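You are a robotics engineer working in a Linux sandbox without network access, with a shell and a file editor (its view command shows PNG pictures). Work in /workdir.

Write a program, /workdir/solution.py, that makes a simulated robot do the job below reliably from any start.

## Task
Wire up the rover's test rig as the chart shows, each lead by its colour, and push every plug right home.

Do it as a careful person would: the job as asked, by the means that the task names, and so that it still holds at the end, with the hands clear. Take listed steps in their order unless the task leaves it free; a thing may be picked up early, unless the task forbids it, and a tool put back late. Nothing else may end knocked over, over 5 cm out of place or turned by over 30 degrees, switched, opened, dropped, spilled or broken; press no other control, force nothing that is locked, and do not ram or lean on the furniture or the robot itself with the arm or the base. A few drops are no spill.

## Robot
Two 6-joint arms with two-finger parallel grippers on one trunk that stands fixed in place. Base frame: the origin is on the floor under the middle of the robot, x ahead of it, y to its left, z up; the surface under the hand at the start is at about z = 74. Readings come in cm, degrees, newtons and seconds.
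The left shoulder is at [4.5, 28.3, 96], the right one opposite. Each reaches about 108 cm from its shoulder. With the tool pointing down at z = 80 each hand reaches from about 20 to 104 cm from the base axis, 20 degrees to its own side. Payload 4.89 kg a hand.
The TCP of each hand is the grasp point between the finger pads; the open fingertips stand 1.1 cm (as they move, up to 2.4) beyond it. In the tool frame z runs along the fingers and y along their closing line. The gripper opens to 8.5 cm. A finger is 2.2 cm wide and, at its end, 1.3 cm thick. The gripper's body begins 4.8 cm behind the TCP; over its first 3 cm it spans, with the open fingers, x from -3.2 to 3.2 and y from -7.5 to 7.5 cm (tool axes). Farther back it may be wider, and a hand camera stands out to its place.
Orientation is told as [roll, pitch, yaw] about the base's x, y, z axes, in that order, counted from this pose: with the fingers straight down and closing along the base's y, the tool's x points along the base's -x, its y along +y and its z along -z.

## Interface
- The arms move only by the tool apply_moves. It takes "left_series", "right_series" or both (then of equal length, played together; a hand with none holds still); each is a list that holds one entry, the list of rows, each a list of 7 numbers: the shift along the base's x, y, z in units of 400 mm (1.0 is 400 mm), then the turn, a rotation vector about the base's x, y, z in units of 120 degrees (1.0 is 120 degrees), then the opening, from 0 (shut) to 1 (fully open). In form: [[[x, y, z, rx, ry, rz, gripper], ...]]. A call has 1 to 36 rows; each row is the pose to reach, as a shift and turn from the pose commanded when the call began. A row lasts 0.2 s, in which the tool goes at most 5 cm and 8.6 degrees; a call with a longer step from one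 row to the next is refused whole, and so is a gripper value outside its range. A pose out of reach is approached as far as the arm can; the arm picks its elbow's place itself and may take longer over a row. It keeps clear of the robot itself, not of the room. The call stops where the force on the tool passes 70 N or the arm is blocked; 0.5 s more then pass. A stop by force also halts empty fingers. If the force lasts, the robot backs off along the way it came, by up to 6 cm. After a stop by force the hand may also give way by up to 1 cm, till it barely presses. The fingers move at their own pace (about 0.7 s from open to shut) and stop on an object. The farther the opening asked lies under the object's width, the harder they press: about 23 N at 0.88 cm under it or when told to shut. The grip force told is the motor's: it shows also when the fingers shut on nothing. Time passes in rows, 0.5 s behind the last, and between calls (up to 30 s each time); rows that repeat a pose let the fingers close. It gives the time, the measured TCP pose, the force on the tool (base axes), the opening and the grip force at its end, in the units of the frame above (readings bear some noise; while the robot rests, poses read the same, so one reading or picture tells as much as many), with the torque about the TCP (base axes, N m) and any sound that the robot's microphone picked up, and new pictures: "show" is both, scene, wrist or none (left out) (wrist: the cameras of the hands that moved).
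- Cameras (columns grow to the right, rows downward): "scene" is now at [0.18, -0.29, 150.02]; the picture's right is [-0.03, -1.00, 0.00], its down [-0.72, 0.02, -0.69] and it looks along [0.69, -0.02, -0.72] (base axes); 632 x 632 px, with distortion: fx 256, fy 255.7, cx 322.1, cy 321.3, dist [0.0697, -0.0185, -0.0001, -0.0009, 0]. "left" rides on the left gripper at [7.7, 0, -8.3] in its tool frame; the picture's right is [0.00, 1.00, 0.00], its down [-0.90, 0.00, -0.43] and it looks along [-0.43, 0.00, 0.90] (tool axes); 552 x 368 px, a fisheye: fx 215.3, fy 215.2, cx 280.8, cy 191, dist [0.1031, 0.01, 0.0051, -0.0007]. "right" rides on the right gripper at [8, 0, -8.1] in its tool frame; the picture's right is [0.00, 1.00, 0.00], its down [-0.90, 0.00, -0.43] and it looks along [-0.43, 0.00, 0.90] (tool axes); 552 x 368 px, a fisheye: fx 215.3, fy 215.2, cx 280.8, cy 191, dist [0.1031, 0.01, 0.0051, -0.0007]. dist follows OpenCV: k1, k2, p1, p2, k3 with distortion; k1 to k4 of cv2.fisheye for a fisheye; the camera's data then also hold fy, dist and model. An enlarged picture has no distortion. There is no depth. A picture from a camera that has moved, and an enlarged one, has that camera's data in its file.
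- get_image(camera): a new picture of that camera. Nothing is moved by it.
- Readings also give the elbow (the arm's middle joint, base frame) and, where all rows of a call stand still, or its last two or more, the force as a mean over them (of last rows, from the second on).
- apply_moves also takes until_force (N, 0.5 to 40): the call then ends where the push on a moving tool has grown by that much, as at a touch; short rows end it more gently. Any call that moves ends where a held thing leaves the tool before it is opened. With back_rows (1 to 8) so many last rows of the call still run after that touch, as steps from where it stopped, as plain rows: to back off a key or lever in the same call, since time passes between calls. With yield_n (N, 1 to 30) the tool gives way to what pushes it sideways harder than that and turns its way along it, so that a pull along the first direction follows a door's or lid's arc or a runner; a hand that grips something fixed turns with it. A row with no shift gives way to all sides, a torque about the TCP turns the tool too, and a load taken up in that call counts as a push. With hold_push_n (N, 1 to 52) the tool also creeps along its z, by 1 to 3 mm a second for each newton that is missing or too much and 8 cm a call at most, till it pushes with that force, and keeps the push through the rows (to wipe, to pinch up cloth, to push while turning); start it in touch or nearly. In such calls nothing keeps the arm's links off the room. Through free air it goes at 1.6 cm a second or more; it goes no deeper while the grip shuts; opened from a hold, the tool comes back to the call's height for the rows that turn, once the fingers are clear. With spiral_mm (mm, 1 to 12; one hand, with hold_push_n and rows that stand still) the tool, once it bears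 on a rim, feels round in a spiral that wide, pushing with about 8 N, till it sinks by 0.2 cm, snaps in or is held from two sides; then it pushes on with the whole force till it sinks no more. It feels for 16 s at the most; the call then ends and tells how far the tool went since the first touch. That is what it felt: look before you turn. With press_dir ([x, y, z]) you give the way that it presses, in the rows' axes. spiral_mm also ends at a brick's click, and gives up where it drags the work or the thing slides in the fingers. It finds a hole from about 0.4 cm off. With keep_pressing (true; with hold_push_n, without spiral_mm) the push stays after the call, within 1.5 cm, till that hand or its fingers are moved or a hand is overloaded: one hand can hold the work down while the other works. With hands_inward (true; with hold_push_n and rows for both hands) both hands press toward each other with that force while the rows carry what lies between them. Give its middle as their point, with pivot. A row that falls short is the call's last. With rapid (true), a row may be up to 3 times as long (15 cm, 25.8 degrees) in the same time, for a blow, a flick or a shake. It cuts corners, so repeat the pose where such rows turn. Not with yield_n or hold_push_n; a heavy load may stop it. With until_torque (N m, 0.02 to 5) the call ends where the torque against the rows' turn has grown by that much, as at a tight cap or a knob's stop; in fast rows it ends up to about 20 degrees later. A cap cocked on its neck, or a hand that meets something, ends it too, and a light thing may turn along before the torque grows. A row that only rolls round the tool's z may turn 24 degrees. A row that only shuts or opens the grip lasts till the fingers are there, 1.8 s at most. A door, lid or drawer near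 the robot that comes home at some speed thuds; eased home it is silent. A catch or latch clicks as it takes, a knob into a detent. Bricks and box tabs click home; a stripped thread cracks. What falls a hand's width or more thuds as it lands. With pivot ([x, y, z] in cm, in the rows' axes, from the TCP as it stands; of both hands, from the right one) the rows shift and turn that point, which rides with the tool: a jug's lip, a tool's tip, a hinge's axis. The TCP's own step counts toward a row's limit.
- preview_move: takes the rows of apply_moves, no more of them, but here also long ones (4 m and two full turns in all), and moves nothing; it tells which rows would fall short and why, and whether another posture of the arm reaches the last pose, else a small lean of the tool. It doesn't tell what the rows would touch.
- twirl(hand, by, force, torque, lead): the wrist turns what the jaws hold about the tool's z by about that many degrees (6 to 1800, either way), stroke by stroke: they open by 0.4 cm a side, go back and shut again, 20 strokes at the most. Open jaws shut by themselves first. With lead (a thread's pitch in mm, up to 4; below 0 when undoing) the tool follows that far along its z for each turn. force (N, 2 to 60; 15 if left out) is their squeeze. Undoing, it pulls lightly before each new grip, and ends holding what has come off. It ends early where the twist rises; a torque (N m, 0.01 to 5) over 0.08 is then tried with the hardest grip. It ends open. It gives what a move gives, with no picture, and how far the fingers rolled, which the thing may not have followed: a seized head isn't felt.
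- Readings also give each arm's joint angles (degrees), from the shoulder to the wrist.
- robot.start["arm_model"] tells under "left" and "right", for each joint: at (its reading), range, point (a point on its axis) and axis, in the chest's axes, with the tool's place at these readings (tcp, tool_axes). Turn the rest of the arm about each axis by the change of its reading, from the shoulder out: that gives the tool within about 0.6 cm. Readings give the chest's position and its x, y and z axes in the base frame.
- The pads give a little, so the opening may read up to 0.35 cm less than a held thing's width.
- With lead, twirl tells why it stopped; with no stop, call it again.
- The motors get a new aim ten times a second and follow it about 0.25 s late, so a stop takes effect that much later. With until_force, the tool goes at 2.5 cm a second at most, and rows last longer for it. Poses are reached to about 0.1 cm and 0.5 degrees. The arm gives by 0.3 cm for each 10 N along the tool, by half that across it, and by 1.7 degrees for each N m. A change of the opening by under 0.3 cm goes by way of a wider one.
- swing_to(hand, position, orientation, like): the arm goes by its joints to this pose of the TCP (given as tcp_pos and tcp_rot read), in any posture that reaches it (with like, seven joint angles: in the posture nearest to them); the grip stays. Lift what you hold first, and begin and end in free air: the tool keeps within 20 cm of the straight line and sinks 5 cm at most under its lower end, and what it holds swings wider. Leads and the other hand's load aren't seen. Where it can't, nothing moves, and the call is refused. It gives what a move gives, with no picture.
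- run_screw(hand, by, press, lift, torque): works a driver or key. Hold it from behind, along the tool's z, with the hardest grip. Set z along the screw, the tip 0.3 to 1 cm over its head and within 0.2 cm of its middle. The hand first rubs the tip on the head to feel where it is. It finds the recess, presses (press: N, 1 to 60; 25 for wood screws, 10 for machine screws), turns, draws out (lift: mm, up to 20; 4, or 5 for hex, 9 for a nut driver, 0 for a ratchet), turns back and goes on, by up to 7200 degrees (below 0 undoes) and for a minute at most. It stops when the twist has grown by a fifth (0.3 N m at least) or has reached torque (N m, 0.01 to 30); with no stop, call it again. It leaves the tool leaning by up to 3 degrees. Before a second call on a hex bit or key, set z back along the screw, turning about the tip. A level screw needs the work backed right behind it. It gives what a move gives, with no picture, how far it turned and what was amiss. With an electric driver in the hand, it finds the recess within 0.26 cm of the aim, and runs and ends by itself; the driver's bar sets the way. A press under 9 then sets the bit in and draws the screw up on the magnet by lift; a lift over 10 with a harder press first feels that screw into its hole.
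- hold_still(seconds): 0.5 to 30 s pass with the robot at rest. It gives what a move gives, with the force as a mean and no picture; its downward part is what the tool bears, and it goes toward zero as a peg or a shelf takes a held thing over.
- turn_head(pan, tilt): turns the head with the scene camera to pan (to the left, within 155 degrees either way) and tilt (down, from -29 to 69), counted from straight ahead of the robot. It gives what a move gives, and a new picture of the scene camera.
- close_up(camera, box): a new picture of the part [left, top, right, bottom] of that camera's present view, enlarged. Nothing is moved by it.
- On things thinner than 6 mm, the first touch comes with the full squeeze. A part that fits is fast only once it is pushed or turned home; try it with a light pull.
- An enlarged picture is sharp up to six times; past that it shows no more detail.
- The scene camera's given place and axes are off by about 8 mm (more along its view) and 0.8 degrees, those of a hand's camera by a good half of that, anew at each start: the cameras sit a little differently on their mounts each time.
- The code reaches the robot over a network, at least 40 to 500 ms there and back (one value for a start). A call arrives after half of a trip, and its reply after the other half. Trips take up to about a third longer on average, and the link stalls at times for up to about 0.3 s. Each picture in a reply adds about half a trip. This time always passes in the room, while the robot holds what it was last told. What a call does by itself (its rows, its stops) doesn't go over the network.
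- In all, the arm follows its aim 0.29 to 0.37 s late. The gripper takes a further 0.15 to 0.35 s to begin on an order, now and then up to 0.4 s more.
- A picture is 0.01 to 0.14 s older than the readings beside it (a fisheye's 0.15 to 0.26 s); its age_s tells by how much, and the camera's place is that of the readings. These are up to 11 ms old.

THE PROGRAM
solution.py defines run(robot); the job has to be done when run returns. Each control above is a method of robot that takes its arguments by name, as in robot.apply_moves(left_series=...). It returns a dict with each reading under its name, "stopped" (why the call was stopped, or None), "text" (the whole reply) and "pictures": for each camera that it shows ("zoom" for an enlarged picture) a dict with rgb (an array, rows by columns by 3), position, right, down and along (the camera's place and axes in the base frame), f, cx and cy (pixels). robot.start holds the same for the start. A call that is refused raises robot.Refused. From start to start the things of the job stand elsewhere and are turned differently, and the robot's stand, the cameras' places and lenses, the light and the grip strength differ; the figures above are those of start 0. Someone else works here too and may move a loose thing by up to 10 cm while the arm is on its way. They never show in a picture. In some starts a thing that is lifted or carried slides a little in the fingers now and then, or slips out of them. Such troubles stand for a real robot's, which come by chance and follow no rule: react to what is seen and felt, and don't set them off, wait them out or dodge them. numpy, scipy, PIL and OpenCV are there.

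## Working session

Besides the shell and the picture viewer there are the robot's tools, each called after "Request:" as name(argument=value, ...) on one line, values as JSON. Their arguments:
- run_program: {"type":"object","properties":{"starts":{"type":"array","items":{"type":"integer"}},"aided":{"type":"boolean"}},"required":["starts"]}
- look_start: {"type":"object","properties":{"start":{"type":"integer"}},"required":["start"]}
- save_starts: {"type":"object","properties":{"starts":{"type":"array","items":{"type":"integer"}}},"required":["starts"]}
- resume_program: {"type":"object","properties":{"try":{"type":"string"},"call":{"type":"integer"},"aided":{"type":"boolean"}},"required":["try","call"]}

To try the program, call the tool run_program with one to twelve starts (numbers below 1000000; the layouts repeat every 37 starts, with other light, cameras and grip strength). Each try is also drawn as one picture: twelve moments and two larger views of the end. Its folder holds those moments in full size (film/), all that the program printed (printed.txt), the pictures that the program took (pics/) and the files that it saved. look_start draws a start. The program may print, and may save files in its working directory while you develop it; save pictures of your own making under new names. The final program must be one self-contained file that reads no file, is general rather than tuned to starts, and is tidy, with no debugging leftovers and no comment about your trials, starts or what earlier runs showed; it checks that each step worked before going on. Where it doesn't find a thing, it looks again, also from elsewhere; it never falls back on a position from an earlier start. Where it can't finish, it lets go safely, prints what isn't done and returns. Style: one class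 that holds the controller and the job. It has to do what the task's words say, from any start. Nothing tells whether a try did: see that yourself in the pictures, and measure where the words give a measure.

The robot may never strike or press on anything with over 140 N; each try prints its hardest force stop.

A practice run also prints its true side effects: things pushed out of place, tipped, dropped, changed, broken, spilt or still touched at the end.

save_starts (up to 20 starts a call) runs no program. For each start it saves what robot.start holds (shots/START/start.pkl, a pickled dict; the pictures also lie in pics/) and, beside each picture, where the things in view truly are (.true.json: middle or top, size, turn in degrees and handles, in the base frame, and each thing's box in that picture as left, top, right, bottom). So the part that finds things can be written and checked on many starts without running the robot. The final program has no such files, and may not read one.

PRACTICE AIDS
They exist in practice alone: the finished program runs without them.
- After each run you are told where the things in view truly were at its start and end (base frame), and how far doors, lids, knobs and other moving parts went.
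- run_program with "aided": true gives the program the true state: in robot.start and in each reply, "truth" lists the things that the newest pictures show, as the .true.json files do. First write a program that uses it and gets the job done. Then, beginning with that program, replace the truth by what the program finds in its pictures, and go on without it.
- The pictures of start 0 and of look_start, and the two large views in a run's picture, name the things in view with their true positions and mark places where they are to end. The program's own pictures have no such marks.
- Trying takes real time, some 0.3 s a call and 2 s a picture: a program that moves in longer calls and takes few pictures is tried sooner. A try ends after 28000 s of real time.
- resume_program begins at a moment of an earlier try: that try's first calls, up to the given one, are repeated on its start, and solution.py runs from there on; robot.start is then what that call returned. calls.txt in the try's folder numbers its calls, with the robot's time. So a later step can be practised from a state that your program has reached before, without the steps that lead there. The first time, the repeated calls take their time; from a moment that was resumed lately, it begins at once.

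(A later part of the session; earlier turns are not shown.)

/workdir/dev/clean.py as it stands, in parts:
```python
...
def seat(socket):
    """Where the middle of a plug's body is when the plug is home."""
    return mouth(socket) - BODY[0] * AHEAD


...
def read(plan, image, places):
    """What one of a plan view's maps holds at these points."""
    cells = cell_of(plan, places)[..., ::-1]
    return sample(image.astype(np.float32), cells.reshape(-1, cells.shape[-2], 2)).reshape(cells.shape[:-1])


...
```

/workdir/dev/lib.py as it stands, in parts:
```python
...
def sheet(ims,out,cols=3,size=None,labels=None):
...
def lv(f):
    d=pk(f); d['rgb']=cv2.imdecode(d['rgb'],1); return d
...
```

Request:
run_program(starts=[41,45,49,51,53,54,55,52,44,46,50,43], aided=true)

```text
start 41: the program ran to its end; ended at 1112 s after 533 calls; force stops 0; side effects: none; picture: runs/020_start41/film.png
truly, at the start (base frame, cm): white lead middle [58.2, 8.3, 74.4]; white plug middle [68.2, 15.9, 74.6], turned -69.0 degrees; white plug middle [70.8, 11.0, 74.6], turned -67.0 degrees; blue lead middle [62.2, 27.9, 74.3]; blue plug middle [74.4, 31.9, 74.6], turned -84.0 degrees; blue plug middle [74.9, 26.3, 74.6], turned -84.0 degrees; yellow lead middle [58.0, -14.8, 74.3]; yellow plug middle [69.3, -8.6, 74.6], turned -74.0 degrees; yellow plug middle [70.9, -14.0, 74.6], turned -74.0 degrees; green lead middle [56.7, 3.3, 74.4]; green plug middle [69.6, 3.0, 74.6], turned -102.0 degrees; green plug middle [68.3, -2.5, 74.6], turned -105.0 degrees; red lead middle [62.3, -28.7, 74.3]; red plug middle [73.2, -22.1, 74.6], turned -72.0 degrees; red plug middle [75.0, -27.4, 74.6], turned -72.0 degrees
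truly, at the end (base frame, cm): white lead middle [70.6, 14.9, 75.9]; white plug middle [77.9, 29.0, 76.8], turned -90.0 degrees; white plug middle [77.9, 14.1, 76.8], turned -90.0 degrees; blue lead middle [65.7, 15.8, 75.2]; blue plug middle [77.9, 21.0, 76.8], turned -90.0 degrees; blue plug middle [77.9, 10.3, 76.8], turned -90.0 degrees; yellow lead middle [66.9, -3.6, 75.3]; yellow plug middle [78.1, 6.5, 76.8], turned -90.0 degrees; yellow plug middle [78.1, -8.0, 76.8], turned -90.0 degrees; green lead middle [66.9, -4.4, 75.4]; green plug middle [78.1, 2.7, 76.8], turned -90.0 degrees; green plug middle [78.1, -16.0, 76.8], turned -90.0 degrees; red lead middle [67.3, -10.6, 75.4]; red plug middle [78.0, -1.1, 76.8], turned -90.0 degrees; red plug middle [78.0, -24.0, 76.8], turned -90.0 degrees
All ten plugs are home.
t=1112 {'GPS unit': 1, 'GPS': 4}

start 45: the program ran to its end; ended at 1027 s after 542 calls; force stops 0; side effects: none; picture: runs/020_start45/film.png
truly, at the start (base frame, cm): white lead middle [60.3, 21.9, 74.3]; white plug middle [73.1, 22.1, 74.6], turned -101.0 degrees; white plug middle [72.0, 16.6, 74.6], turned -101.0 degrees; blue lead middle [60.9, 33.6, 74.3]; blue plug middle [73.6, 32.1, 74.6], turned -109.0 degrees; blue plug middle [71.8, 26.8, 74.6], turned -109.0 degrees; yellow lead middle [62.0, 2.3, 74.3]; yellow plug middle [74.5, -1.1, 74.6], turned -118.0 degrees; yellow plug middle [71.9, -6.1, 74.6], turned -118.0 degrees; green lead middle [59.2, 10.7, 74.3]; green plug middle [72.2, 10.3, 74.6], turned -104.0 degrees; green plug middle [70.8, 4.9, 74.6], turned -104.0 degrees; red lead middle [58.3, -15.6, 74.3]; red plug middle [71.1, -16.4, 74.6], turned -106.0 degrees; red plug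 middle [69.5, -21.8, 74.6], turned -106.0 degrees
truly, at the end (base frame, cm): white lead middle [66.0, 26.3, 75.4]; white plug middle [77.9, 34.0, 76.8], turned -90.0 degrees; white plug middle [77.9, 19.1, 76.8], turned -90.0 degrees; blue lead middle [65.8, 21.2, 75.1]; blue plug middle [77.9, 26.0, 76.8], turned -90.0 degrees; blue plug middle [77.9, 15.3, 76.8], turned -90.0 degrees; yellow lead middle [66.8, 1.3, 75.4]; yellow plug middle [78.1, 11.5, 76.9], turned -90.0 degrees; yellow plug middle [78.2, -3.0, 76.8], turned -90.0 degrees; green lead middle [66.4, -0.7, 75.3]; green plug middle [78.1, 7.7, 76.8], turned -90.0 degrees; green plug middle [78.1, -11.0, 76.8], turned -90.0 degrees; red lead middle [67.9, -5.1, 75.6]; red plug middle [78.0, 3.9, 76.8], turned -90.0 degrees; red plug middle [78.0, -19.0, 76.8], turned -90.0 degrees
All ten plugs are home.
t=1027 {'GPS unit': 1, 'DRIVE': 4}

start 49: the program ran to its end; ended at 1136 s after 584 calls; force stops 0; side effects: none; picture: runs/020_start49/film.png
truly, at the start (base frame, cm): white lead middle [57.0, -2.4, 74.3]; white plug middle [66.4, 6.5, 74.6], turned -59.0 degrees; white plug middle [68.8, 1.5, 74.6], turned -61.0 degrees; blue lead middle [54.5, 19.7, 74.3]; blue plug middle [67.2, 20.2, 74.6], turned -100.0 degrees; blue plug middle [66.2, 14.6, 74.6], turned -100.0 degrees; yellow lead middle [56.8, -23.6, 74.4]; yellow plug middle [67.1, -15.8, 74.6], turned -68.0 degrees; yellow plug middle [69.3, -20.8, 74.6], turned -70.0 degrees; green lead middle [60.1, -9.5, 74.4]; green plug middle [72.0, -4.0, 74.6], turned -73.0 degrees; green plug middle [72.8, -9.5, 74.6], turned -80.0 degrees; red lead middle [56.3, -27.5, 74.5]; red plug middle [69.1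, -28.4, 74.6], turned -106.0 degrees; red plug middle [67.3, -33.8, 74.6], turned -102.0 degrees
truly, at the end (base frame, cm): white lead middle [65.9, 11.4, 75.4]; white plug middle [77.9, 19.0, 76.8], turned -90.0 degrees; white plug middle [77.9, 4.1, 76.8], turned -90.0 degrees; blue lead middle [65.7, 6.2, 75.2]; blue plug middle [77.9, 11.0, 76.8], turned -90.0 degrees; blue plug middle [77.9, 0.3, 76.8], turned -90.0 degrees; yellow lead middle [66.5, -13.0, 75.2]; yellow plug middle [78.1, -3.4, 76.8], turned -90.0 degrees; yellow plug middle [78.2, -18.0, 76.8], turned -90.0 degrees; green lead middle [66.4, -15.6, 75.4]; green plug middle [78.1, -7.2, 76.8], turned -90.0 degrees; green plug middle [78.2, -26.0, 76.8], turned -90.0 degrees; red lead middle [66.9, -22.9, 75.3]; red plug middle [78.0, -11.1, 76.7], turned -90.0 degrees; red plug middle [78.0, -34.0, 76.8], turned -90.0 degrees
All ten plugs are home.
t=1136 {'GPS unit': 2, 'DRIVER unit': 1}

start 51: the program ran to its end; ended at 1292 s after 607 calls; force stops 0; side effects: none; picture: runs/020_start51/film.png
truly, at the start (base frame, cm): white lead middle [64.7, 19.7, 74.3]; white plug middle [77.3, 21.7, 74.6], turned -94.0 degrees; white plug middle [76.9, 16.1, 74.6], turned -94.0 degrees; blue lead middle [66.5, 36.8, 74.3]; blue plug middle [78.6, 32.8, 74.6], turned -121.0 degrees; blue plug middle [75.7, 28.0, 74.6], turned -121.0 degrees; yellow lead middle [63.0, -7.1, 74.3]; yellow plug middle [74.2, -0.7, 74.6], turned -73.0 degrees; yellow plug middle [75.9, -6.0, 74.6], turned -73.0 degrees; green lead middle [68.4, 4.7, 74.3]; green plug middle [80.4, 9.5, 74.6], turned -81.0 degrees; green plug middle [81.3, 4.0, 74.6], turned -81.0 degrees; red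 lead middle [70.6, -23.6, 74.3]; red plug middle [81.8, -17.5, 74.6], turned -74.0 degrees; red plug middle [83.4, -22.8, 74.6], turned -74.0 degrees
truly, at the end (base frame, cm): white lead middle [76.0, 25.6, 75.4]; white plug middle [87.9, 34.0, 76.8], turned -90.0 degrees; white plug middle [87.9, 19.1, 76.8], turned -90.0 degrees; blue lead middle [76.2, 23.2, 75.2]; blue plug middle [87.9, 26.0, 76.8], turned -90.0 degrees; blue plug middle [87.9, 15.3, 76.8], turned -90.0 degrees; yellow lead middle [76.1, 3.1, 75.2]; yellow plug middle [88.1, 11.5, 76.8], turned -90.0 degrees; yellow plug middle [88.1, -3.0, 76.8], turned -90.0 degrees; green lead middle [76.5, -0.9, 75.3]; green plug middle [88.1, 7.7, 76.8], turned -90.0 degrees; green plug middle [88.1, -11.0, 76.8], turned -90.0 degrees; red lead middle [76.9, -8.1, 75.3]; red plug middle [88.0, 3.9, 76.8], turned -90.0 degrees; red plug middle [88.0, -19.0, 76.8], turned -90.0 degrees
All ten plugs are home.
t=1292 {'GPS': 1, 'RADIO': 3, 'DRIVE': 4}

start 53: the program ran to its end; ended at 971 s after 492 calls; force stops 0; side effects: none; picture: runs/020_start53/film.png
truly, at the start (base frame, cm): white lead middle [61.2, 8.2, 74.3]; white plug middle [73.9, 10.0, 74.6], turned -94.0 degrees; white plug middle [73.4, 4.4, 74.6], turned -94.0 degrees; blue lead middle [67.2, 22.7, 74.3]; blue plug middle [79.8, 24.7, 74.6], turned -94.0 degrees; blue plug middle [79.4, 19.1, 74.6], turned -94.0 degrees; yellow lead middle [59.4, -18.8, 74.3]; yellow plug middle [72.1, -16.6, 74.6], turned -93.0 degrees; yellow plug middle [71.8, -22.2, 74.6], turned -93.0 degrees; green lead middle [66.6, -0.1, 74.3]; green plug middle [79.5, -0.8, 74.6], turned -105.0 degrees; green plug middle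 [78.0, -6.2, 74.6], turned -106.0 degrees; red lead middle [64.7, -39.9, 74.3]; red plug middle [75.1, -32.5, 74.6], turned -67.0 degrees; red plug middle [77.3, -37.7, 74.6], turned -67.0 degrees
truly, at the end (base frame, cm): white lead middle [71.1, 10.6, 75.3]; white plug middle [82.9, 19.0, 76.8], turned -90.0 degrees; white plug middle [82.9, 4.1, 76.8], turned -90.0 degrees; blue lead middle [71.2, 8.2, 75.4]; blue plug middle [82.9, 11.0, 76.8], turned -90.0 degrees; blue plug middle [82.9, 0.3, 76.8], turned -90.0 degrees; yellow lead middle [71.0, -11.0, 75.2]; yellow plug middle [83.1, -3.5, 76.8], turned -89.0 degrees; yellow plug middle [83.1, -18.0, 76.8], turned -90.0 degrees; green lead middle [71.3, -16.7, 75.5]; green plug middle [83.1, -7.3, 76.9], turned -90.0 degrees; green plug middle [83.1, -26.0, 76.8], turned -90.0 degrees; red lead middle [79.1, -16.3, 76.4]; red plug middle [83.0, -11.1, 76.8], turned -91.0 degrees; red plug middle [83.0, -34.0, 76.8], turned -91.0 degrees
All ten plugs are home.
t=971 {'DRIVE': 1, 'DRIVER unit': 1}

start 54: the program ran to its end; ended at 1396 s after 662 calls; force stops 0; side effects: none; picture: runs/020_start54/film.png
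truly, at the start (base frame, cm): white lead middle [59.7, 13.1, 74.3]; white plug middle [71.1, 18.9, 74.6], turned -76.0 degrees; white plug middle [72.5, 13.5, 74.6], turned -76.0 degrees; blue lead middle [62.7, 33.1, 74.3]; blue plug middle [75.3, 34.7, 74.6], turned -96.0 degrees; blue plug middle [74.8, 29.1, 74.6], turned -96.0 degrees; yellow lead middle [56.1, -8.5, 74.4]; yellow plug middle [68.7, -5.6, 74.6], turned -87.0 degrees; yellow plug middle [68.7, -11.0, 74.7], turned -92.0 degrees; green lead middle [62.1, 0.0, 74.3]; green plug middle [72.5, 7.7, 74.6], turned -66.0 degrees; green plug middle [74.8, 2.6, 74.6], turned -66.0 degrees; red lead middle [60.8, -15.5, 74.4]; red plug middle [73.3, -15.5, 74.6], turned -100.0 degrees; red plug middle [72.5, -21.1, 74.6], turned -101.0 degrees
truly, at the end (base frame, cm): white lead middle [66.0, 21.2, 75.5]; white plug middle [77.9, 29.0, 76.8], turned -90.0 degrees; white plug middle [78.0, 14.1, 76.8], turned -90.0 degrees; blue lead middle [65.8, 16.7, 75.3]; blue plug middle [77.9, 21.0, 76.8], turned -90.0 degrees; blue plug middle [77.9, 10.3, 76.8], turned -90.0 degrees; yellow lead middle [72.5, -8.1, 76.7]; yellow plug middle [78.1, -8.0, 76.8], turned -90.0 degrees; yellow plug middle [78.1, 6.5, 76.8], turned -90.0 degrees; green lead middle [66.4, -5.7, 75.5]; green plug middle [78.1, 2.7, 76.8], turned -90.0 degrees; green plug middle [78.1, -16.0, 76.8], turned -90.0 degrees; red lead middle [67.8, -11.0, 75.5]; red plug middle [77.9, -1.1, 76.6], turned -90.0 degrees; red plug middle [78.0, -24.0, 76.8], turned -90.0 degrees
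All ten plugs are home.
t=1395 {'RADIO': 5, 'RADIO unit': 3}

start 55: the program ran to its end; ended at 1150 s after 529 calls; force stops 0; side effects: none; picture: runs/020_start55/film.png
truly, at the start (base frame, cm): white lead middle [54.1, 16.2, 74.3]; white plug middle [66.4, 19.5, 74.6], turned -88.0 degrees; white plug middle [66.6, 13.9, 74.6], turned -88.0 degrees; blue lead middle [55.9, 33.8, 74.3]; blue plug middle [68.3, 36.6, 74.6], turned -90.0 degrees; blue plug middle [68.3, 31.0, 74.6], turned -90.0 degrees; yellow lead middle [52.8, -9.2, 74.3]; yellow plug middle [64.2, -3.3, 74.6], turned -75.0 degrees; yellow plug middle [65.7, -8.7, 74.6], turned -75.0 degrees; green lead middle [56.6, 6.7, 74.3]; green plug middle [69.3, 9.1, 74.6], turned -91.0 degrees; green plug middle [69.1, 3.5, 74.6], turned -91.0 degrees; red lead middle [57.1, -18.4, 74.3]; red plug middle [68.9, -13.5, 74.6], turned -80.0 degrees; red plug middle [69.9, -19.0, 74.6], turned -80.0 degrees
truly, at the end (base frame, cm): white lead middle [61.2, 24.7, 75.4]; white plug middle [72.9, 34.0, 76.8], turned -90.0 degrees; white plug middle [73.0, 19.1, 76.8], turned -90.0 degrees; blue lead middle [60.9, 22.1, 75.2]; blue plug middle [72.9, 26.0, 76.8], turned -90.0 degrees; blue plug middle [72.9, 15.3, 76.8], turned -90.0 degrees; yellow lead middle [61.8, 1.5, 75.3]; yellow plug middle [73.1, 11.5, 76.8], turned -90.0 degrees; yellow plug middle [73.1, -3.0, 76.8], turned -90.0 degrees; green lead middle [61.4, -0.6, 75.5]; green plug middle [73.1, 7.7, 76.8], turned -90.0 degrees; green plug middle [73.1, -11.0, 76.8], turned -90.0 degrees; red lead middle [62.6, -5.1, 75.6]; red plug middle [73.0, 3.9, 76.8], turned -90.0 degrees; red plug middle [73.0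, -19.0, 76.8], turned -90.0 degrees
All ten plugs are home.
t=1149 {'DRIVER unit': 4}

start 52: the program ran to its end; ended at 888 s after 435 calls; force stops 0; side effects: none; picture: runs/020_start52/film.png
truly, at the start (base frame, cm): white lead middle [54.4, 0.9, 74.3]; white plug middle [66.7, -1.6, 74.6], turned -111.0 degrees; white plug middle [65.1, -6.1, 74.6], turned -112.0 degrees; blue lead middle [60.1, 8.4, 74.3]; blue plug middle [72.0, 12.0, 74.6], turned -85.0 degrees; blue plug middle [73.1, 6.5, 74.6], turned -86.0 degrees; yellow lead middle [60.9, -24.1, 74.3]; yellow plug middle [73.8, -23.4, 74.6], turned -100.0 degrees; yellow plug middle [72.9, -29.0, 74.6], turned -100.0 degrees; green lead middle [57.1, -14.6, 74.3]; green plug middle [69.8, -12.1, 74.6], turned -91.0 degrees; green plug middle [69.6, -17.7, 74.6], turned -91.0 degrees; red lead middle [53.3, -35.2, 74.3]; red plug middle [66.0, -34.3, 74.6], turned -99.0 degrees; red plug middle [65.2, -39.8, 74.6], turned -99.0 degrees
truly, at the end (base frame, cm): white lead middle [66.0, 5.6, 75.5]; white plug middle [77.9, 14.0, 76.8], turned -90.0 degrees; white plug middle [77.9, -0.9, 76.8], turned -90.0 degrees; blue lead middle [66.2, 3.2, 75.2]; blue plug middle [77.9, 6.0, 76.8], turned -90.0 degrees; blue plug middle [77.9, -4.7, 76.8], turned -90.0 degrees; yellow lead middle [67.9, -20.2, 75.4]; yellow plug middle [78.1, -8.5, 76.8], turned -90.0 degrees; yellow plug middle [78.1, -23.0, 76.8], turned -90.0 degrees; green lead middle [66.3, -21.8, 75.4]; green plug middle [78.1, -12.3, 76.8], turned -90.0 degrees; green plug middle [78.1, -31.0, 76.8], turned -90.0 degrees; red lead middle [67.0, -26.5, 75.4]; red plug middle [78.0, -16.1, 76.8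], turned -90.0 degrees; red plug middle [78.0, -39.0, 76.8], turned -90.0 degrees
All ten plugs are home.
t=888 {}

start 44: the program ran to its end; ended at 1363 s after 676 calls; force stops 0; side effects: none; picture: runs/020_start44/film.png
truly, at the start (base frame, cm): white lead middle [71.2, 21.1, 74.3]; white plug middle [83.9, 20.9, 74.6], turned -103.0 degrees; white plug middle [82.6, 15.5, 74.6], turned -103.0 degrees; blue lead middle [63.0, 25.7, 74.4]; blue plug middle [75.8, 25.7, 74.6], turned -103.0 degrees; blue plug middle [74.5, 20.2, 74.6], turned -104.0 degrees; yellow lead middle [63.0, -8.5, 74.3]; yellow plug middle [75.6, -2.3, 74.6], turned -67.0 degrees; yellow plug middle [73.4, -5.7, 74.6], turned -52.0 degrees; green lead middle [72.6, 3.3, 74.3]; green plug middle [84.4, 2.9, 74.6], turned -89.0 degrees; green plug middle [84.5, -2.7, 74.6], turned -89.0 degrees; red lead middle [72.1, -15.8, 74.3]; red plug middle [84.8, -14.1, 74.6], turned -95.0 degrees; red plug middle [84.1, -19.5, 74.6], turned -100.0 degrees
truly, at the end (base frame, cm): white lead middle [76.0, 26.1, 75.3]; white plug middle [87.9, 34.0, 76.8], turned -90.0 degrees; white plug middle [88.0, 19.1, 76.8], turned -90.0 degrees; blue lead middle [75.9, 19.9, 75.2]; blue plug middle [87.9, 26.0, 76.8], turned -90.0 degrees; blue plug middle [87.9, 15.3, 76.8], turned -90.0 degrees; yellow lead middle [76.7, 1.5, 75.3]; yellow plug middle [88.1, 11.5, 76.8], turned -90.0 degrees; yellow plug middle [88.1, -3.0, 76.8], turned -90.0 degrees; green lead middle [76.7, 0.0, 75.4]; green plug middle [88.1, 7.7, 76.8], turned -90.0 degrees; green plug middle [88.1, -11.0, 76.8], turned -90.0 degrees; red lead middle [78.8, -4.0, 75.6]; red plug middle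 [88.0, 3.9, 76.8], turned -90.0 degrees; red plug middle [88.0, -19.0, 76.8], turned -90.0 degrees
All ten plugs are home.
t=1363 {'GPS unit': 1, 'RADIO': 1, 'DRIVE': 7, 'POWER': 1}

start 46: the program ran to its end; ended at 995 s after 501 calls; force stops 0; side effects: none; picture: runs/020_start46/film.png
truly, at the start (base frame, cm): white lead middle [61.4, 18.9, 74.4]; white plug middle [73.9, 15.0, 74.6], turned -118.0 degrees; white plug middle [70.4, 10.4, 74.6], turned -117.0 degrees; blue lead middle [57.4, 23.4, 74.3]; blue plug middle [69.8, 26.8, 74.6], turned -87.0 degrees; blue plug middle [69.9, 21.8, 74.7], turned -85.0 degrees; yellow lead middle [66.7, -8.3, 74.3]; yellow plug middle [79.0, -4.4, 74.6], turned -85.0 degrees; yellow plug middle [79.5, -10.0, 74.6], turned -85.0 degrees; green lead middle [66.0, 4.2, 74.3]; green plug middle [78.2, 9.5, 74.6], turned -89.0 degrees; green plug middle [78.3, 3.9, 74.6], turned -89.0 degrees; red lead middle [57.2, -24.8, 74.3]; red plug middle [69.0, -19.8, 74.6], turned -80.0 degrees; red plug middle [70.0, -25.3, 74.6], turned -80.0 degrees
truly, at the end (base frame, cm): white lead middle [71.0, 21.7, 75.4]; white plug middle [82.9, 29.0, 76.8], turned -90.0 degrees; white plug middle [82.9, 14.1, 76.8], turned -90.0 degrees; blue lead middle [70.8, 16.1, 75.1]; blue plug middle [82.9, 21.0, 76.8], turned -90.0 degrees; blue plug middle [82.9, 10.3, 76.8], turned -90.0 degrees; yellow lead middle [71.9, -3.8, 75.5]; yellow plug middle [83.1, 6.5, 76.8], turned -90.0 degrees; yellow plug middle [83.1, -8.0, 76.8], turned -90.0 degrees; green lead middle [71.5, -6.6, 75.5]; green plug middle [83.1, 2.7, 76.8], turned -90.0 degrees; green plug middle [83.1, -16.0, 76.8], turned -90.0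 degrees; red lead middle [72.7, -10.3, 75.7]; red plug middle [83.0, -1.1, 76.8], turned -90.0 degrees; red plug middle [83.0, -24.0, 76.8], turned -90.0 degrees
All ten plugs are home.
t=995 {'RADIO': 1}

start 50: the program ran to its end; ended at 1919 s after 798 calls; force stops 0; side effects: none; picture: runs/020_start50/film.png
truly, at the start (base frame, cm): white lead middle [62.9, 10.7, 74.3]; white plug middle [75.6, 13.4, 74.6], turned -97.0 degrees; white plug middle [74.9, 7.8, 74.6], turned -97.0 degrees; blue lead middle [53.9, 10.2, 74.2]; blue plug middle [65.7, 15.0, 74.6], turned -80.0 degrees; blue plug middle [66.6, 9.5, 74.6], turned -80.0 degrees; yellow lead middle [66.9, -15.9, 74.4]; yellow plug middle [77.8, -10.0, 74.6], turned -75.0 degrees; yellow plug middle [79.9, -14.0, 74.6], turned -74.0 degrees; green lead middle [64.7, -0.8, 74.3]; green plug middle [77.6, 0.9, 74.6], turned -95.0 degrees; green plug middle [77.1, -4.7, 74.6], turned -95.0 degrees; red lead middle [66.3, -21.5, 74.3]; red plug middle [79.1, -21.6, 74.6], turned -102.0 degrees; red plug middle [77.8, -27.0, 74.6], turned -103.0 degrees
truly, at the end (base frame, cm): white lead middle [71.0, 16.1, 75.3]; white plug middle [82.9, 24.0, 76.8], turned -90.0 degrees; white plug middle [83.0, 9.1, 76.8], turned -90.0 degrees; blue lead middle [70.7, 10.3, 75.3]; blue plug middle [83.0, 16.0, 76.8], turned -90.0 degrees; blue plug middle [82.9, 5.3, 76.8], turned -90.0 degrees; yellow lead middle [71.6, -8.1, 75.4]; yellow plug middle [83.1, 1.5, 76.8], turned -90.0 degrees; yellow plug middle [83.1, -13.0, 76.8], turned -90.0 degrees; green lead middle [71.4, -10.7, 75.5]; green plug middle [83.1, -2.3, 76.8], turned -90.0 degrees; green plug middle [83.1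, -21.0, 76.8], turned -90.0 degrees; red lead middle [72.2, -17.9, 75.5]; red plug middle [83.0, -6.1, 76.8], turned -90.0 degrees; red plug middle [83.0, -29.0, 76.8], turned -90.0 degrees
All ten plugs are home.
t=1918 {'GPS': 1, 'RADIO': 3, 'DRIVE': 7, 'DRIVER unit': 1}

start 43: the program ran to its end; ended at 1128 s after 548 calls; force stops 0; side effects: none; picture: runs/020_start43/film.png
truly, at the start (base frame, cm): white lead middle [56.6, 2.1, 74.3]; white plug middle [69.2, 3.6, 74.6], turned -96.0 degrees; white plug middle [68.6, -1.9, 74.6], turned -96.0 degrees; blue lead middle [55.0, 16.1, 74.3]; blue plug middle [67.7, 14.4, 74.6], turned -110.0 degrees; blue plug middle [65.8, 9.2, 74.6], turned -110.0 degrees; yellow lead middle [54.3, -26.0, 74.3]; yellow plug middle [66.6, -22.1, 74.6], turned -85.0 degrees; yellow plug middle [67.1, -27.7, 74.6], turned -85.0 degrees; green lead middle [56.7, -10.1, 74.3]; green plug middle [69.0, -6.1, 74.6], turned -84.0 degrees; green plug middle [69.6, -11.6, 74.6], turned -84.0 degrees; red lead middle [57.2, -40.1, 74.3]; red plug middle [69.5, -36.9, 74.6], turned -88.0 degrees; red plug middle [69.7, -42.5, 74.6], turned -88.0 degrees
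truly, at the end (base frame, cm): white lead middle [61.1, 6.6, 75.4]; white plug middle [72.9, 14.0, 76.9], turned -90.0 degrees; white plug middle [72.9, -0.9, 76.8], turned -90.0 degrees; blue lead middle [60.7, 1.1, 75.4]; blue plug middle [72.9, 6.0, 76.8], turned -90.0 degrees; blue plug middle [72.9, -4.7, 76.8], turned -90.0 degrees; yellow lead middle [61.5, -18.3, 75.4]; yellow plug middle [73.1, -8.5, 76.8], turned -90.0 degrees; yellow plug middle [73.1, -23.0, 76.8], turned -90.0 degrees; green lead middle [61.5, -20.6, 75.5]; green plug middle [73.1, -12.3, 76.8], turned -90.0 degrees; green plug middle [73.1, -31.0, 76.8], turned -90.0 degrees; red lead middle [61.9, -27.1, 75.2]; red plug middle [73.0, -16.1, 76.8], turned -90.0 degrees; red plug middle [73.0, -39.0, 76.8], turned -90.0 degrees
All ten plugs are home.
t=1128 {'GPS unit': 4, 'CAMERA unit': 1, 'DRIVE': 1}
```

```bash
cd /workdir/dev; grep END ../runs/020_start54/log.txt | cut -c1-900; grep -A12 "PUSH_AGAIN POWER" ../runs/020_start54/log.txt | cut -c1-200;  grep -A3 "INSPECT POWER" ../runs/020_start54/log.txt | cut -c1-200; python3 - <<'E'
exec(open('/workdir/dev/tl.py').read())
import glob
ims=[];L=[]
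for r in ('54','41','53','44'):
    f=sorted(glob.glob('/workdir/runs/020_start%s/*_run.pkl'%r))[-1]; v=lv(f); im=v['rgb']; k=900/im.shape[1]
    ims.append(np.clip(cv2.resize(im,None,fx=k,fy=k,interpolation=cv2.INTER_AREA)*1.2,0,255).astype(np.uint8)); L.append(r)
sheet(ims,'/workdir/dev/o.png',cols=2,labels=L)
E
```

```text
1395 c662 END {GPS unit:0 CAMERA unit:0 GPS:0 CAM:0 RADIO:5 DRIVE:0 POWER:0 RADIO unit:3 DRIVER unit:0 12 V unit:0} ((w [-1.49 22.5   2.86] 0 90) (w [-1.4   7.6   2.86] 0 90) (b [-1.5  14.5   2.86] 0 90) (b [-1.51  3.8   2.86] 0 90) (y [ -1.52 -14.5    2.86] 0 90) (y [-1.51 -0.    2.86] 0 90) (g [-1.51 -3.8   2.86] 0 89) (g [ -1.53 -22.5    2.86] 0 90) (r [-1.57 -7.6   2.66] 0 95) (r [ -1.49 -30.5    2.86] 0 90))
1178 c558 PUSH_AGAIN POWER 22
1178 c558 INSPECT POWER
1185 c561    pic 83 inspect
1185 c561      fit_plug fit0.81 [-0.81 -0.08  0.03  0.   -2.78  5.35]
1185 c561   inspect -> fit0.81 [-0.81 -0.08  0.03  0.   -2.78  5.35]
1197 c567   pinch right [-1.9  -7.71  2.88] R[0. 0. 0.] 2.35 -> True 1.79 [-1.86 -7.62  4.74]
1200 c568      mv r {until_force:22} ([-1.3  -7.59  4.82] R[-0.   0.6 -0. ]) F [-0.3 -0.2  2.1] gap 1.79 stopped in row 15 (right hand): the force on the tool changed by as much as was asked; the comm
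1209 c570   push_again -> None
1209 c570 PUSH_AGAIN RADIO unit 22
1209 c570 INSPECT RADIO unit
1211 c572    pic 84 inspect
1211 c572      fit_plug fit0.97 [-0.   -0.    0.   -0.    0.93  0.73]
1211 c572   inspect -> fit0.97 [-0.   -0.    0.   -0.    0.93  0.73]
--
1322 c625 PUSH_AGAIN POWER 28
1322 c625 INSPECT POWER
1326 c627    pic 97 inspect
1326 c627      fit_plug fit0.92 [-0.21 -0.02 -0.01  0.   -1.67 -0.83]
1326 c627   inspect -> fit0.92 [-0.21 -0.02 -0.01  0.   -1.67 -0.83]
1338 c633   pinch right [-1.61 -7.6   2.87] R[0. 0. 0.] 2.35 -> True 1.78 [-1.64 -7.61  4.71]
1341 c634      mv r {until_force:28} ([-1.59 -7.58  4.73] R[-0.5  1.1  0.1]) F [-3.5  0.   2.3] gap 1.78 stopped in row 12 (right hand): the force on the tool changed by as much as was asked; the comm
1351 c638   push_again -> None
1351 c638 INSPECT GPS unit
1358 c641    pic 98 inspect
1358 c641      fit_plug fit0.94 [-0.02  0.01 -0.   -0.    1.68  0.18]
1358 c641   inspect -> fit0.94 [-0.02  0.01 -0.   -0.    1.68  0.18]
1358 c641 INSPECT CAMERA unit
1178 c558 INSPECT POWER
1185 c561    pic 83 inspect
1185 c561      fit_plug fit0.81 [-0.81 -0.08  0.03  0.   -2.78  5.35]
1185 c561   inspect -> fit0.81 [-0.81 -0.08  0.03  0.   -2.78  5.35]
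--
1304 c616 INSPECT POWER
1312 c619    pic 93 inspect
1312 c619      fit_plug fit0.90 [-0.24 -0.02 -0.02 -0.   -1.74 -0.62]
1312 c619   inspect -> fit0.90 [-0.24 -0.02 -0.02 -0.   -1.74 -0.62]
--
1322 c625 INSPECT POWER
1326 c627    pic 97 inspect
1326 c627      fit_plug fit0.92 [-0.21 -0.02 -0.01  0.   -1.67 -0.83]
1326 c627   inspect -> fit0.92 [-0.21 -0.02 -0.01  0.   -1.67 -0.83]
--
1373 c651 INSPECT POWER
1382 c654    pic 104 inspect
1382 c654      fit_plug fit0.89 [-0.17  0.02 -0.01 -0.   -1.85  0.22]
1382 c654   inspect -> fit0.89 [-0.17  0.02 -0.01 -0.   -1.85  0.22]
```

View /workdir/dev/o.png

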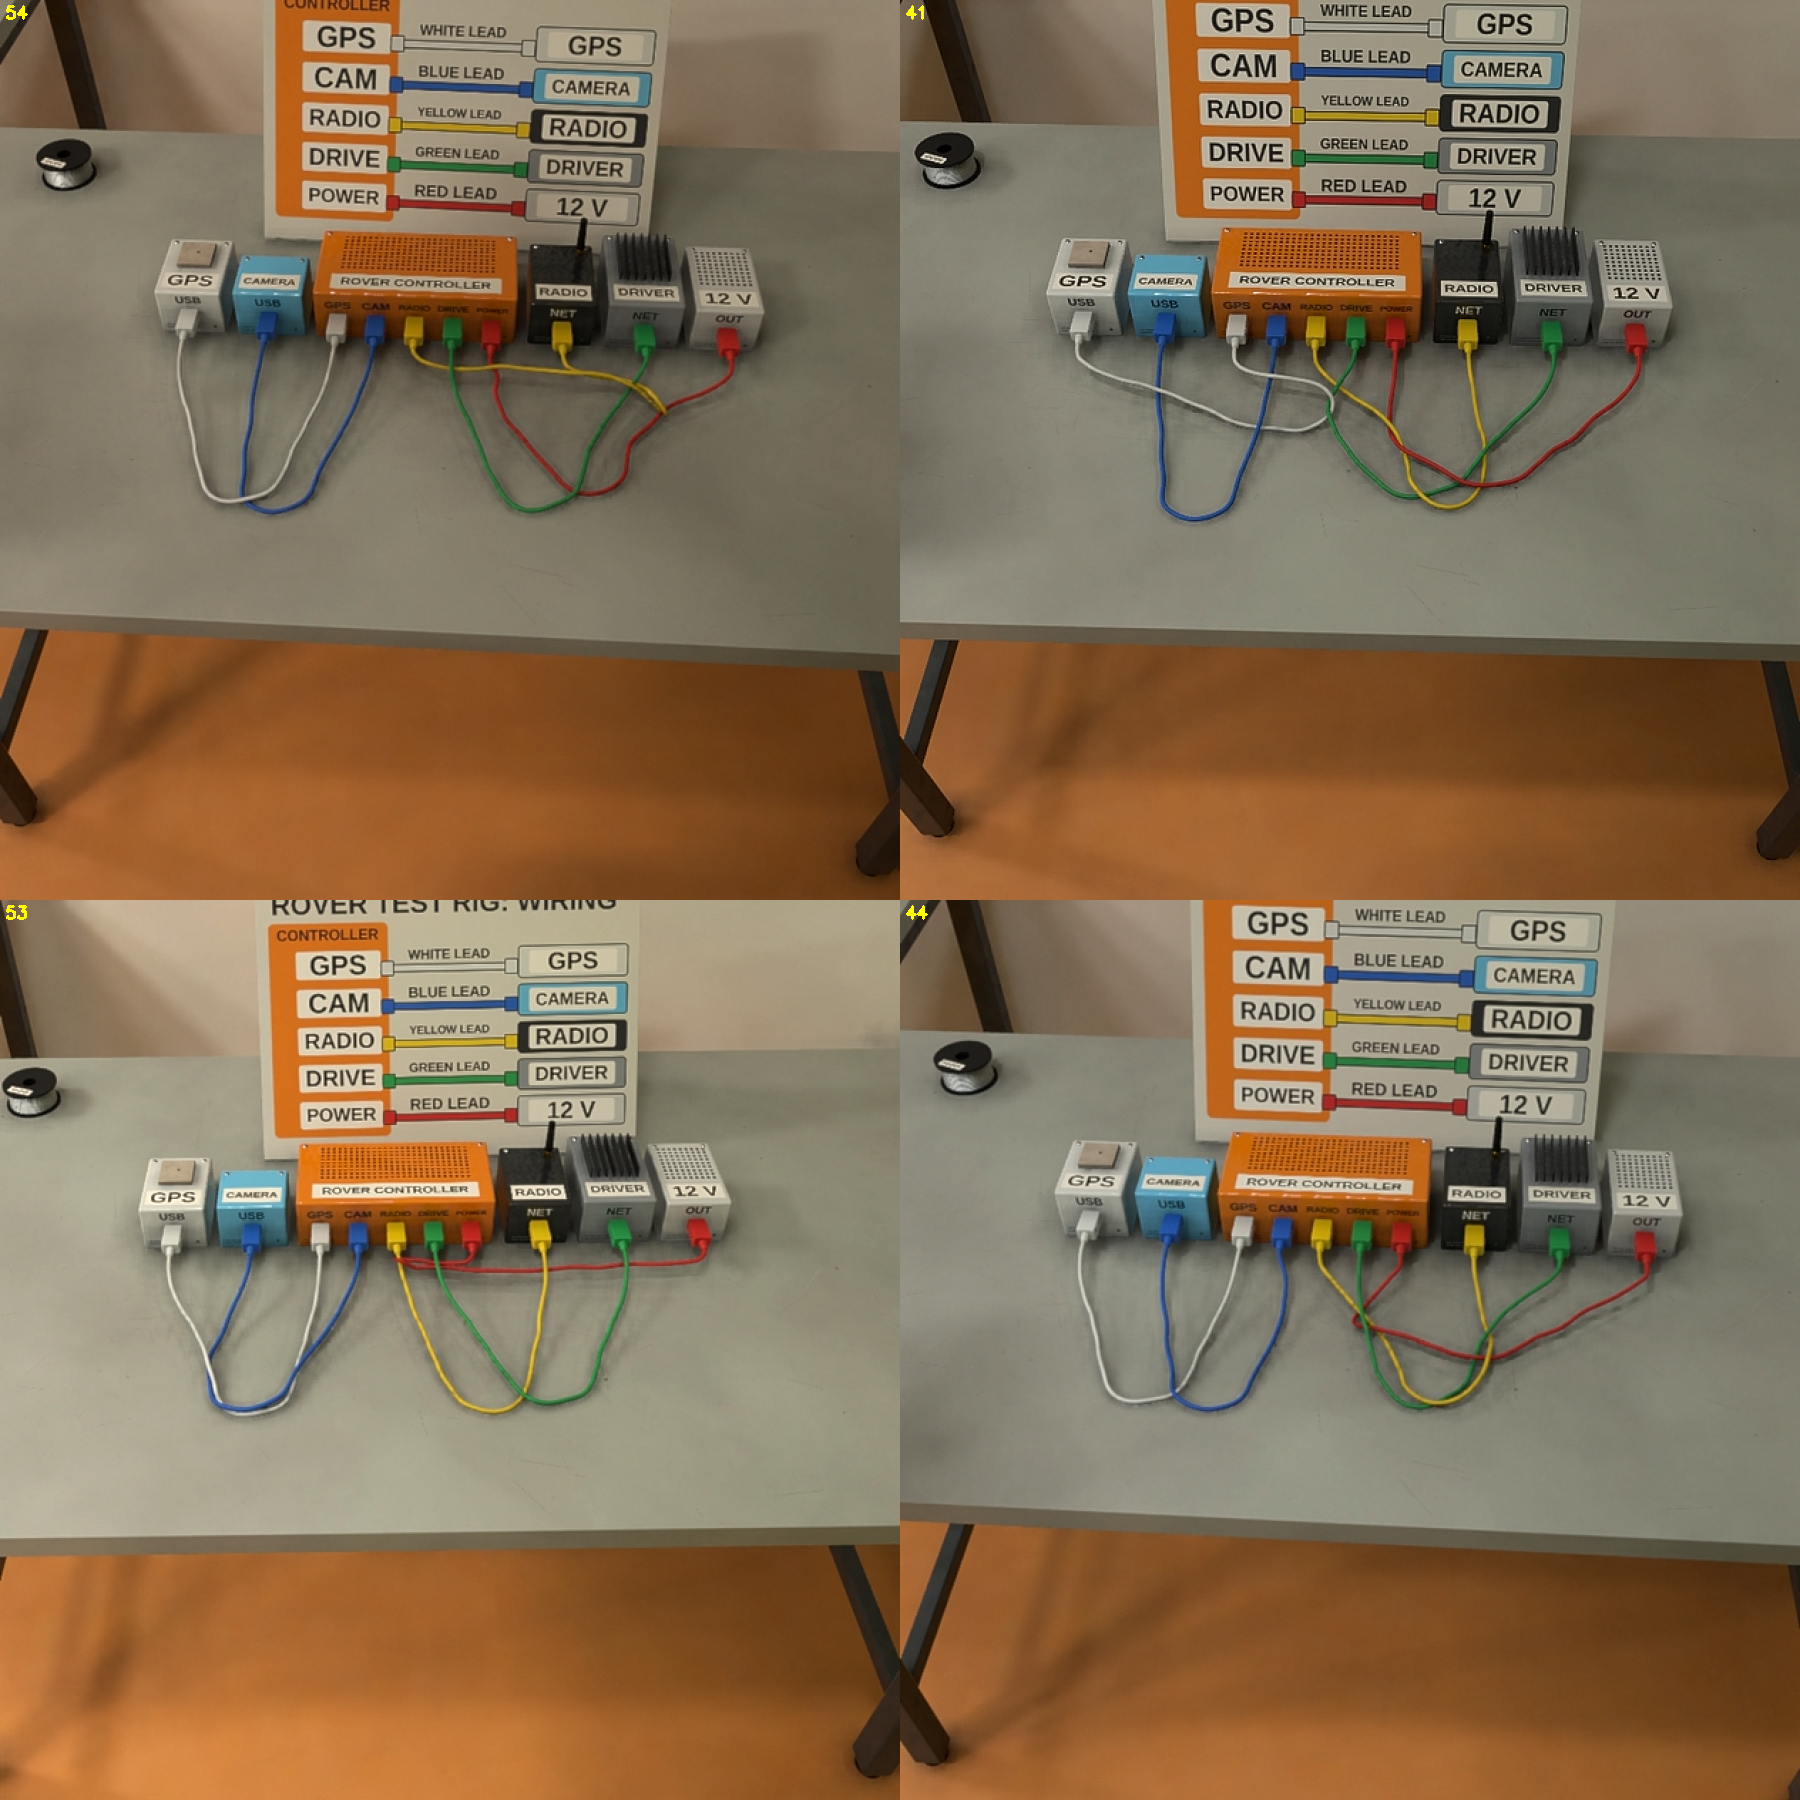

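```bash
cd /workdir/dev; grep -n "heard: pop" ../runs/020_start*/log.txt | cut -c1-200; python3 acts.py 020_start54 | cut -c1-220; python3 - <<'E'
exec(open('/workdir/dev/tl.py').read())
import glob
last=None
for f in sorted(glob.glob('/workdir/runs/020_start54/*.pkl')):
    v=lv(f)
    t=[p for p in v['plugs'] if p['colour']=='red' and np.linalg.norm(p['place']-seat('POWER'))<1.5]
    if t:
        s=(tuple(t[0]['place'].round(2)),round(t[0]['yaw']),t[0]['score'])
        if s!=last: print(f.split('/')[-1],t[0]['place'],s[1:])
        last=s
E
```

```text
../runs/020_start43/log.txt:188: 520 c251      mv l {until_force:30} ([-4.59 14.53  4.84] R[-0.4  0.  -0.5]) F [ 0.2  0.4 -1.2] gap 1.80 None heard: pop
../runs/020_start44/log.txt:199: 517 c266      mv l {until_force:30} ([-4.82 -7.61  4.91] R[ 0.1 -6.7 -0.4]) F [ 0.7 -0.1 -0.4] gap 1.82 None heard: pop
../runs/020_start44/log.txt:249: 646 c328      mv l {until_force:30} ([-4.78 -7.6   4.87] R[ 0.  -7.  -0.2]) F [-0.5  0.6  0.3] gap 1.82 None heard: pop
../runs/020_start44/log.txt:284: 744 c375      mv l {until_force:30} ([-4.75 -7.62  4.92] R[ 0.  -6.9  0.1]) F [-0.3  0.1  0.1] gap 1.82 None heard: pop
../runs/020_start50/log.txt:335:1081 c456      mv l {until_force:30} ([-4.45  0.    4.82] R[ 0.1  0.1 -0.1]) F [ 0.2  1.  -0.6] gap 1.79 None heard: pop
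../runs/020_start50/log.txt:370:1194 c501      mv l {until_force:30} ([-4.55 -0.11  4.79] R[-0.  -0.1  0.2]) F [ 1.5 -0.4  0.1] gap 1.78 None heard: pop
../runs/020_start50/log.txt:406:1307 c545      mv l {until_force:30} ([-4.49 -0.02  4.73] R[ 0.   0.  -0.1]) F [ 0.9 -0.1  0.4] gap 1.80 None heard: pop
../runs/020_start51/log.txt:193: 580 c270      mv l {until_force:30} ([-4.55  0.04  4.75] R[ 0.1  0.3 -0.1]) F [ 0.2  0.7 -0.5] gap 1.81 None heard: pop
1 (CAM) b[-4.38 22.75] y-3 s0.84 {risk:0.50 room:1.94} hov{} grip [-0.12 -0. 0. ] -6.69 2.20 pT1.79 HOME
5 (CAMERA unit) b[-3.62 28. ] y30 s0.85 {risk:0.00 room:0.47} hov{} grip [-0.12 -0. 0. ] 30.50 0.35 pT1.77 HOME
9 (POWER) r[-6. -22.12] y-12 s0.84 {risk:0.02 room:2.06} hov{} grip [-0.12 -0. 0. ] -10.19 2.05 pT1.79 HOME
13 (12 V unit) r[-6.75 -27.62] y-15 s0.83 {risk:0.00 room:4.18} hov{} grip [-0.12 -0. 0. ] -15.68 4.23 pT1.80 HOME
17 SEARCH yellow (RADIO) y[-10.7 -11.9] y-6 s0.71 {risk:0.46 room:1.05} hov{red:[0.8 3.46] yellow:[0. 3.66]} grip [-0.12 0. 0. ] -6.40 0.97 way [2.5 1.25 0. ] brush=T pF2.59
24 (RADIO) y[-10.5 -11. ] y-3 s0.62 {risk:0.87 room:1.03} hov{red:[1.92 2.57] yellow:[0. 4.99]} grip [-0.12 0. 0. ] -1.88 1.20 way [-1.5 1.25 0. ] brush=T pF2.61
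27 (RADIO) y[-9.88 -10. ] y9 s0.73 {risk:1.05 room:0.60} hov{red:[0.79 2.58] yellow:[0. 3.13] green:[0. 0.64]} grip [-0.5 -0. 0. ] 9.47 0.35 TOW pT0.26 tow=None
30 (RADIO unit) y[-6.38 -11.38] y15 s0.78 {risk:0.45 room:1.05} hov{red:[0. 3.3] white:[0. 0.49]} grip [-0.12 -0. 0. ] 15.49 1.28 way [0. 0. 0.] brush=T pF2.60
33 (RADIO unit) y[-6.5 -10.38] y18 s0.59 {risk:0.49 room:1.02} hov{red:[0. 5.27] white:[0. 0.17]} grip [-0.12 -0. 0. ] 20.16 1.81 way [ 0. -0.75 0. ] brush=T pF2.59
36 (RADIO) y[-8. -8.12] y36 s0.71 {risk:0.45 room:1.42} hov{red:[2.24 0. ] green:[0. 4.67]} grip [-0.12 -0. 0. ] 32.82 1.65 way [ 0. -2.5 0. ] brush=T pF2.57
39 (RADIO) y[-7.38 -6.88] y36 s0.68 {risk:0.49 room:0.56} hov{red:[2.12 2.84] green:[0. 3.68]} grip [-0.12 -0. 0. ] 35.88 0.35 way [-0.25 -3. 0. ] brush=T pT1.81 <F6 STOP> spot [-13. -2.] <F6 STOP>
43 (RADIO unit) y[-14.12 -7.38] y33 s0.76 {risk:0.77 room:3.77} hov{red:[0. 5.03] yellow:[0. 4.31] green:[0. 0.11] white:[0. 0.22]} grip [-0.12 0. 0. ] 34.67 3.96 TOW pT0.34 tow=None
46 (RADIO) y[-11.75 -4.75] y57 s0.81 {risk:0.00 room:1.55} hov{red:[0. 4.72] green:[0. 3.77]} grip [-0.12 0. 0. ] 57.61 1.63 way [0. 0.5 0. ] brush=T pT1.80 HOME
51 (RADIO unit) y[-17.75 -11.12] y39 s0.79 {risk:0.00 room:9.48} hov{red:[0. 4.12] green:[0. 2.96]} grip [-0.12 0. 0. ] 37.77 9.58 way [-0.25 -0.75 0. ] brush=T pT1.83 HOME
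56 (GPS unit) w[-8.25 12.5 ] y15 s0.80 {risk:1.41 room:2.05} hov{blue:[0. 4.84]} grip [-0.12 -0. 0. ] 14.73 2.03 way [ 0. -0.25 0. ] brush=T pT1.82 HOME
61 (GPS) w[-6.88 7.12] y12 s0.70 {risk:0.00 room:0.71} hov{blue:[0. 3.35]} grip [-0.12 -0. 0. ] 14.10 0.64 way [0. 0.25 0. ] brush=T pT1.80 HOME
66 (DRIVER unit) g[-5.88 -5.62] y9 s0.44 {risk:3.62 room:0.49} hov{red:[2.19 4.18]} grip [-0.9 0. 0. ] -0.08 0.34 way [0.75 2.25 0. ] brush=T pT1.81 HOME
71 (DRIVE) g[-6.88 1.25] y36 s0.80 {risk:0.00 room:0.24} hov{yellow:[0. 1.87] blue:[0. 0.83]} grip [-0.9 -0. 0. ] 33.64 0.55 way [0. 0. 0.] brush=T pT1.81 HOME
76 pT1.82 pT1.83 pT1.79 pT1.78 pT1.78 pT1.76 pT1.79 pT1.80 pT1.82 pT1.81 pT1.78
013_survey.pkl [-1.47 -7.6   2.86] (0, 90)
035_brush.pkl [-1.47 -7.6   2.86] (-1, 90)
036_survey.pkl [-1.47 -7.6   2.86] (0, 89)
038_brush.pkl [-1.57 -7.5   2.86] (-3, 90)
039_survey.pkl [-1.57 -7.6   2.96] (-1, 88)
041_brush.pkl [-1.57 -7.4   2.86] (-7, 90)
042_grasp.pkl [-1.57 -7.4   2.86] (-7, 91)
043_survey.pkl [-1.87 -7.5   2.86] (-3, 90)
048_brush.pkl [-1.87 -7.6   2.86] (-1, 89)
050_insert.pkl [-1.87 -7.6   2.86] (0, 89)
055_insert.pkl [-1.87 -7.6   2.86] (0, 90)
068_brush.pkl [-1.87 -7.9   2.76] (8, 92)
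069_grasp.pkl [-1.87 -8.    2.66] (10, 94)
070_insert.pkl [-2.07 -7.9   2.76] (7, 92)
071_survey.pkl [-2.07 -7.9   2.76] (7, 93)
075_insert.pkl [-2.07 -7.8   2.56] (6, 96)
084_inspect.pkl [-1.57 -7.6   2.66] (0, 96)
098_inspect.pkl [-1.57 -7.6   2.66] (0, 95)
```

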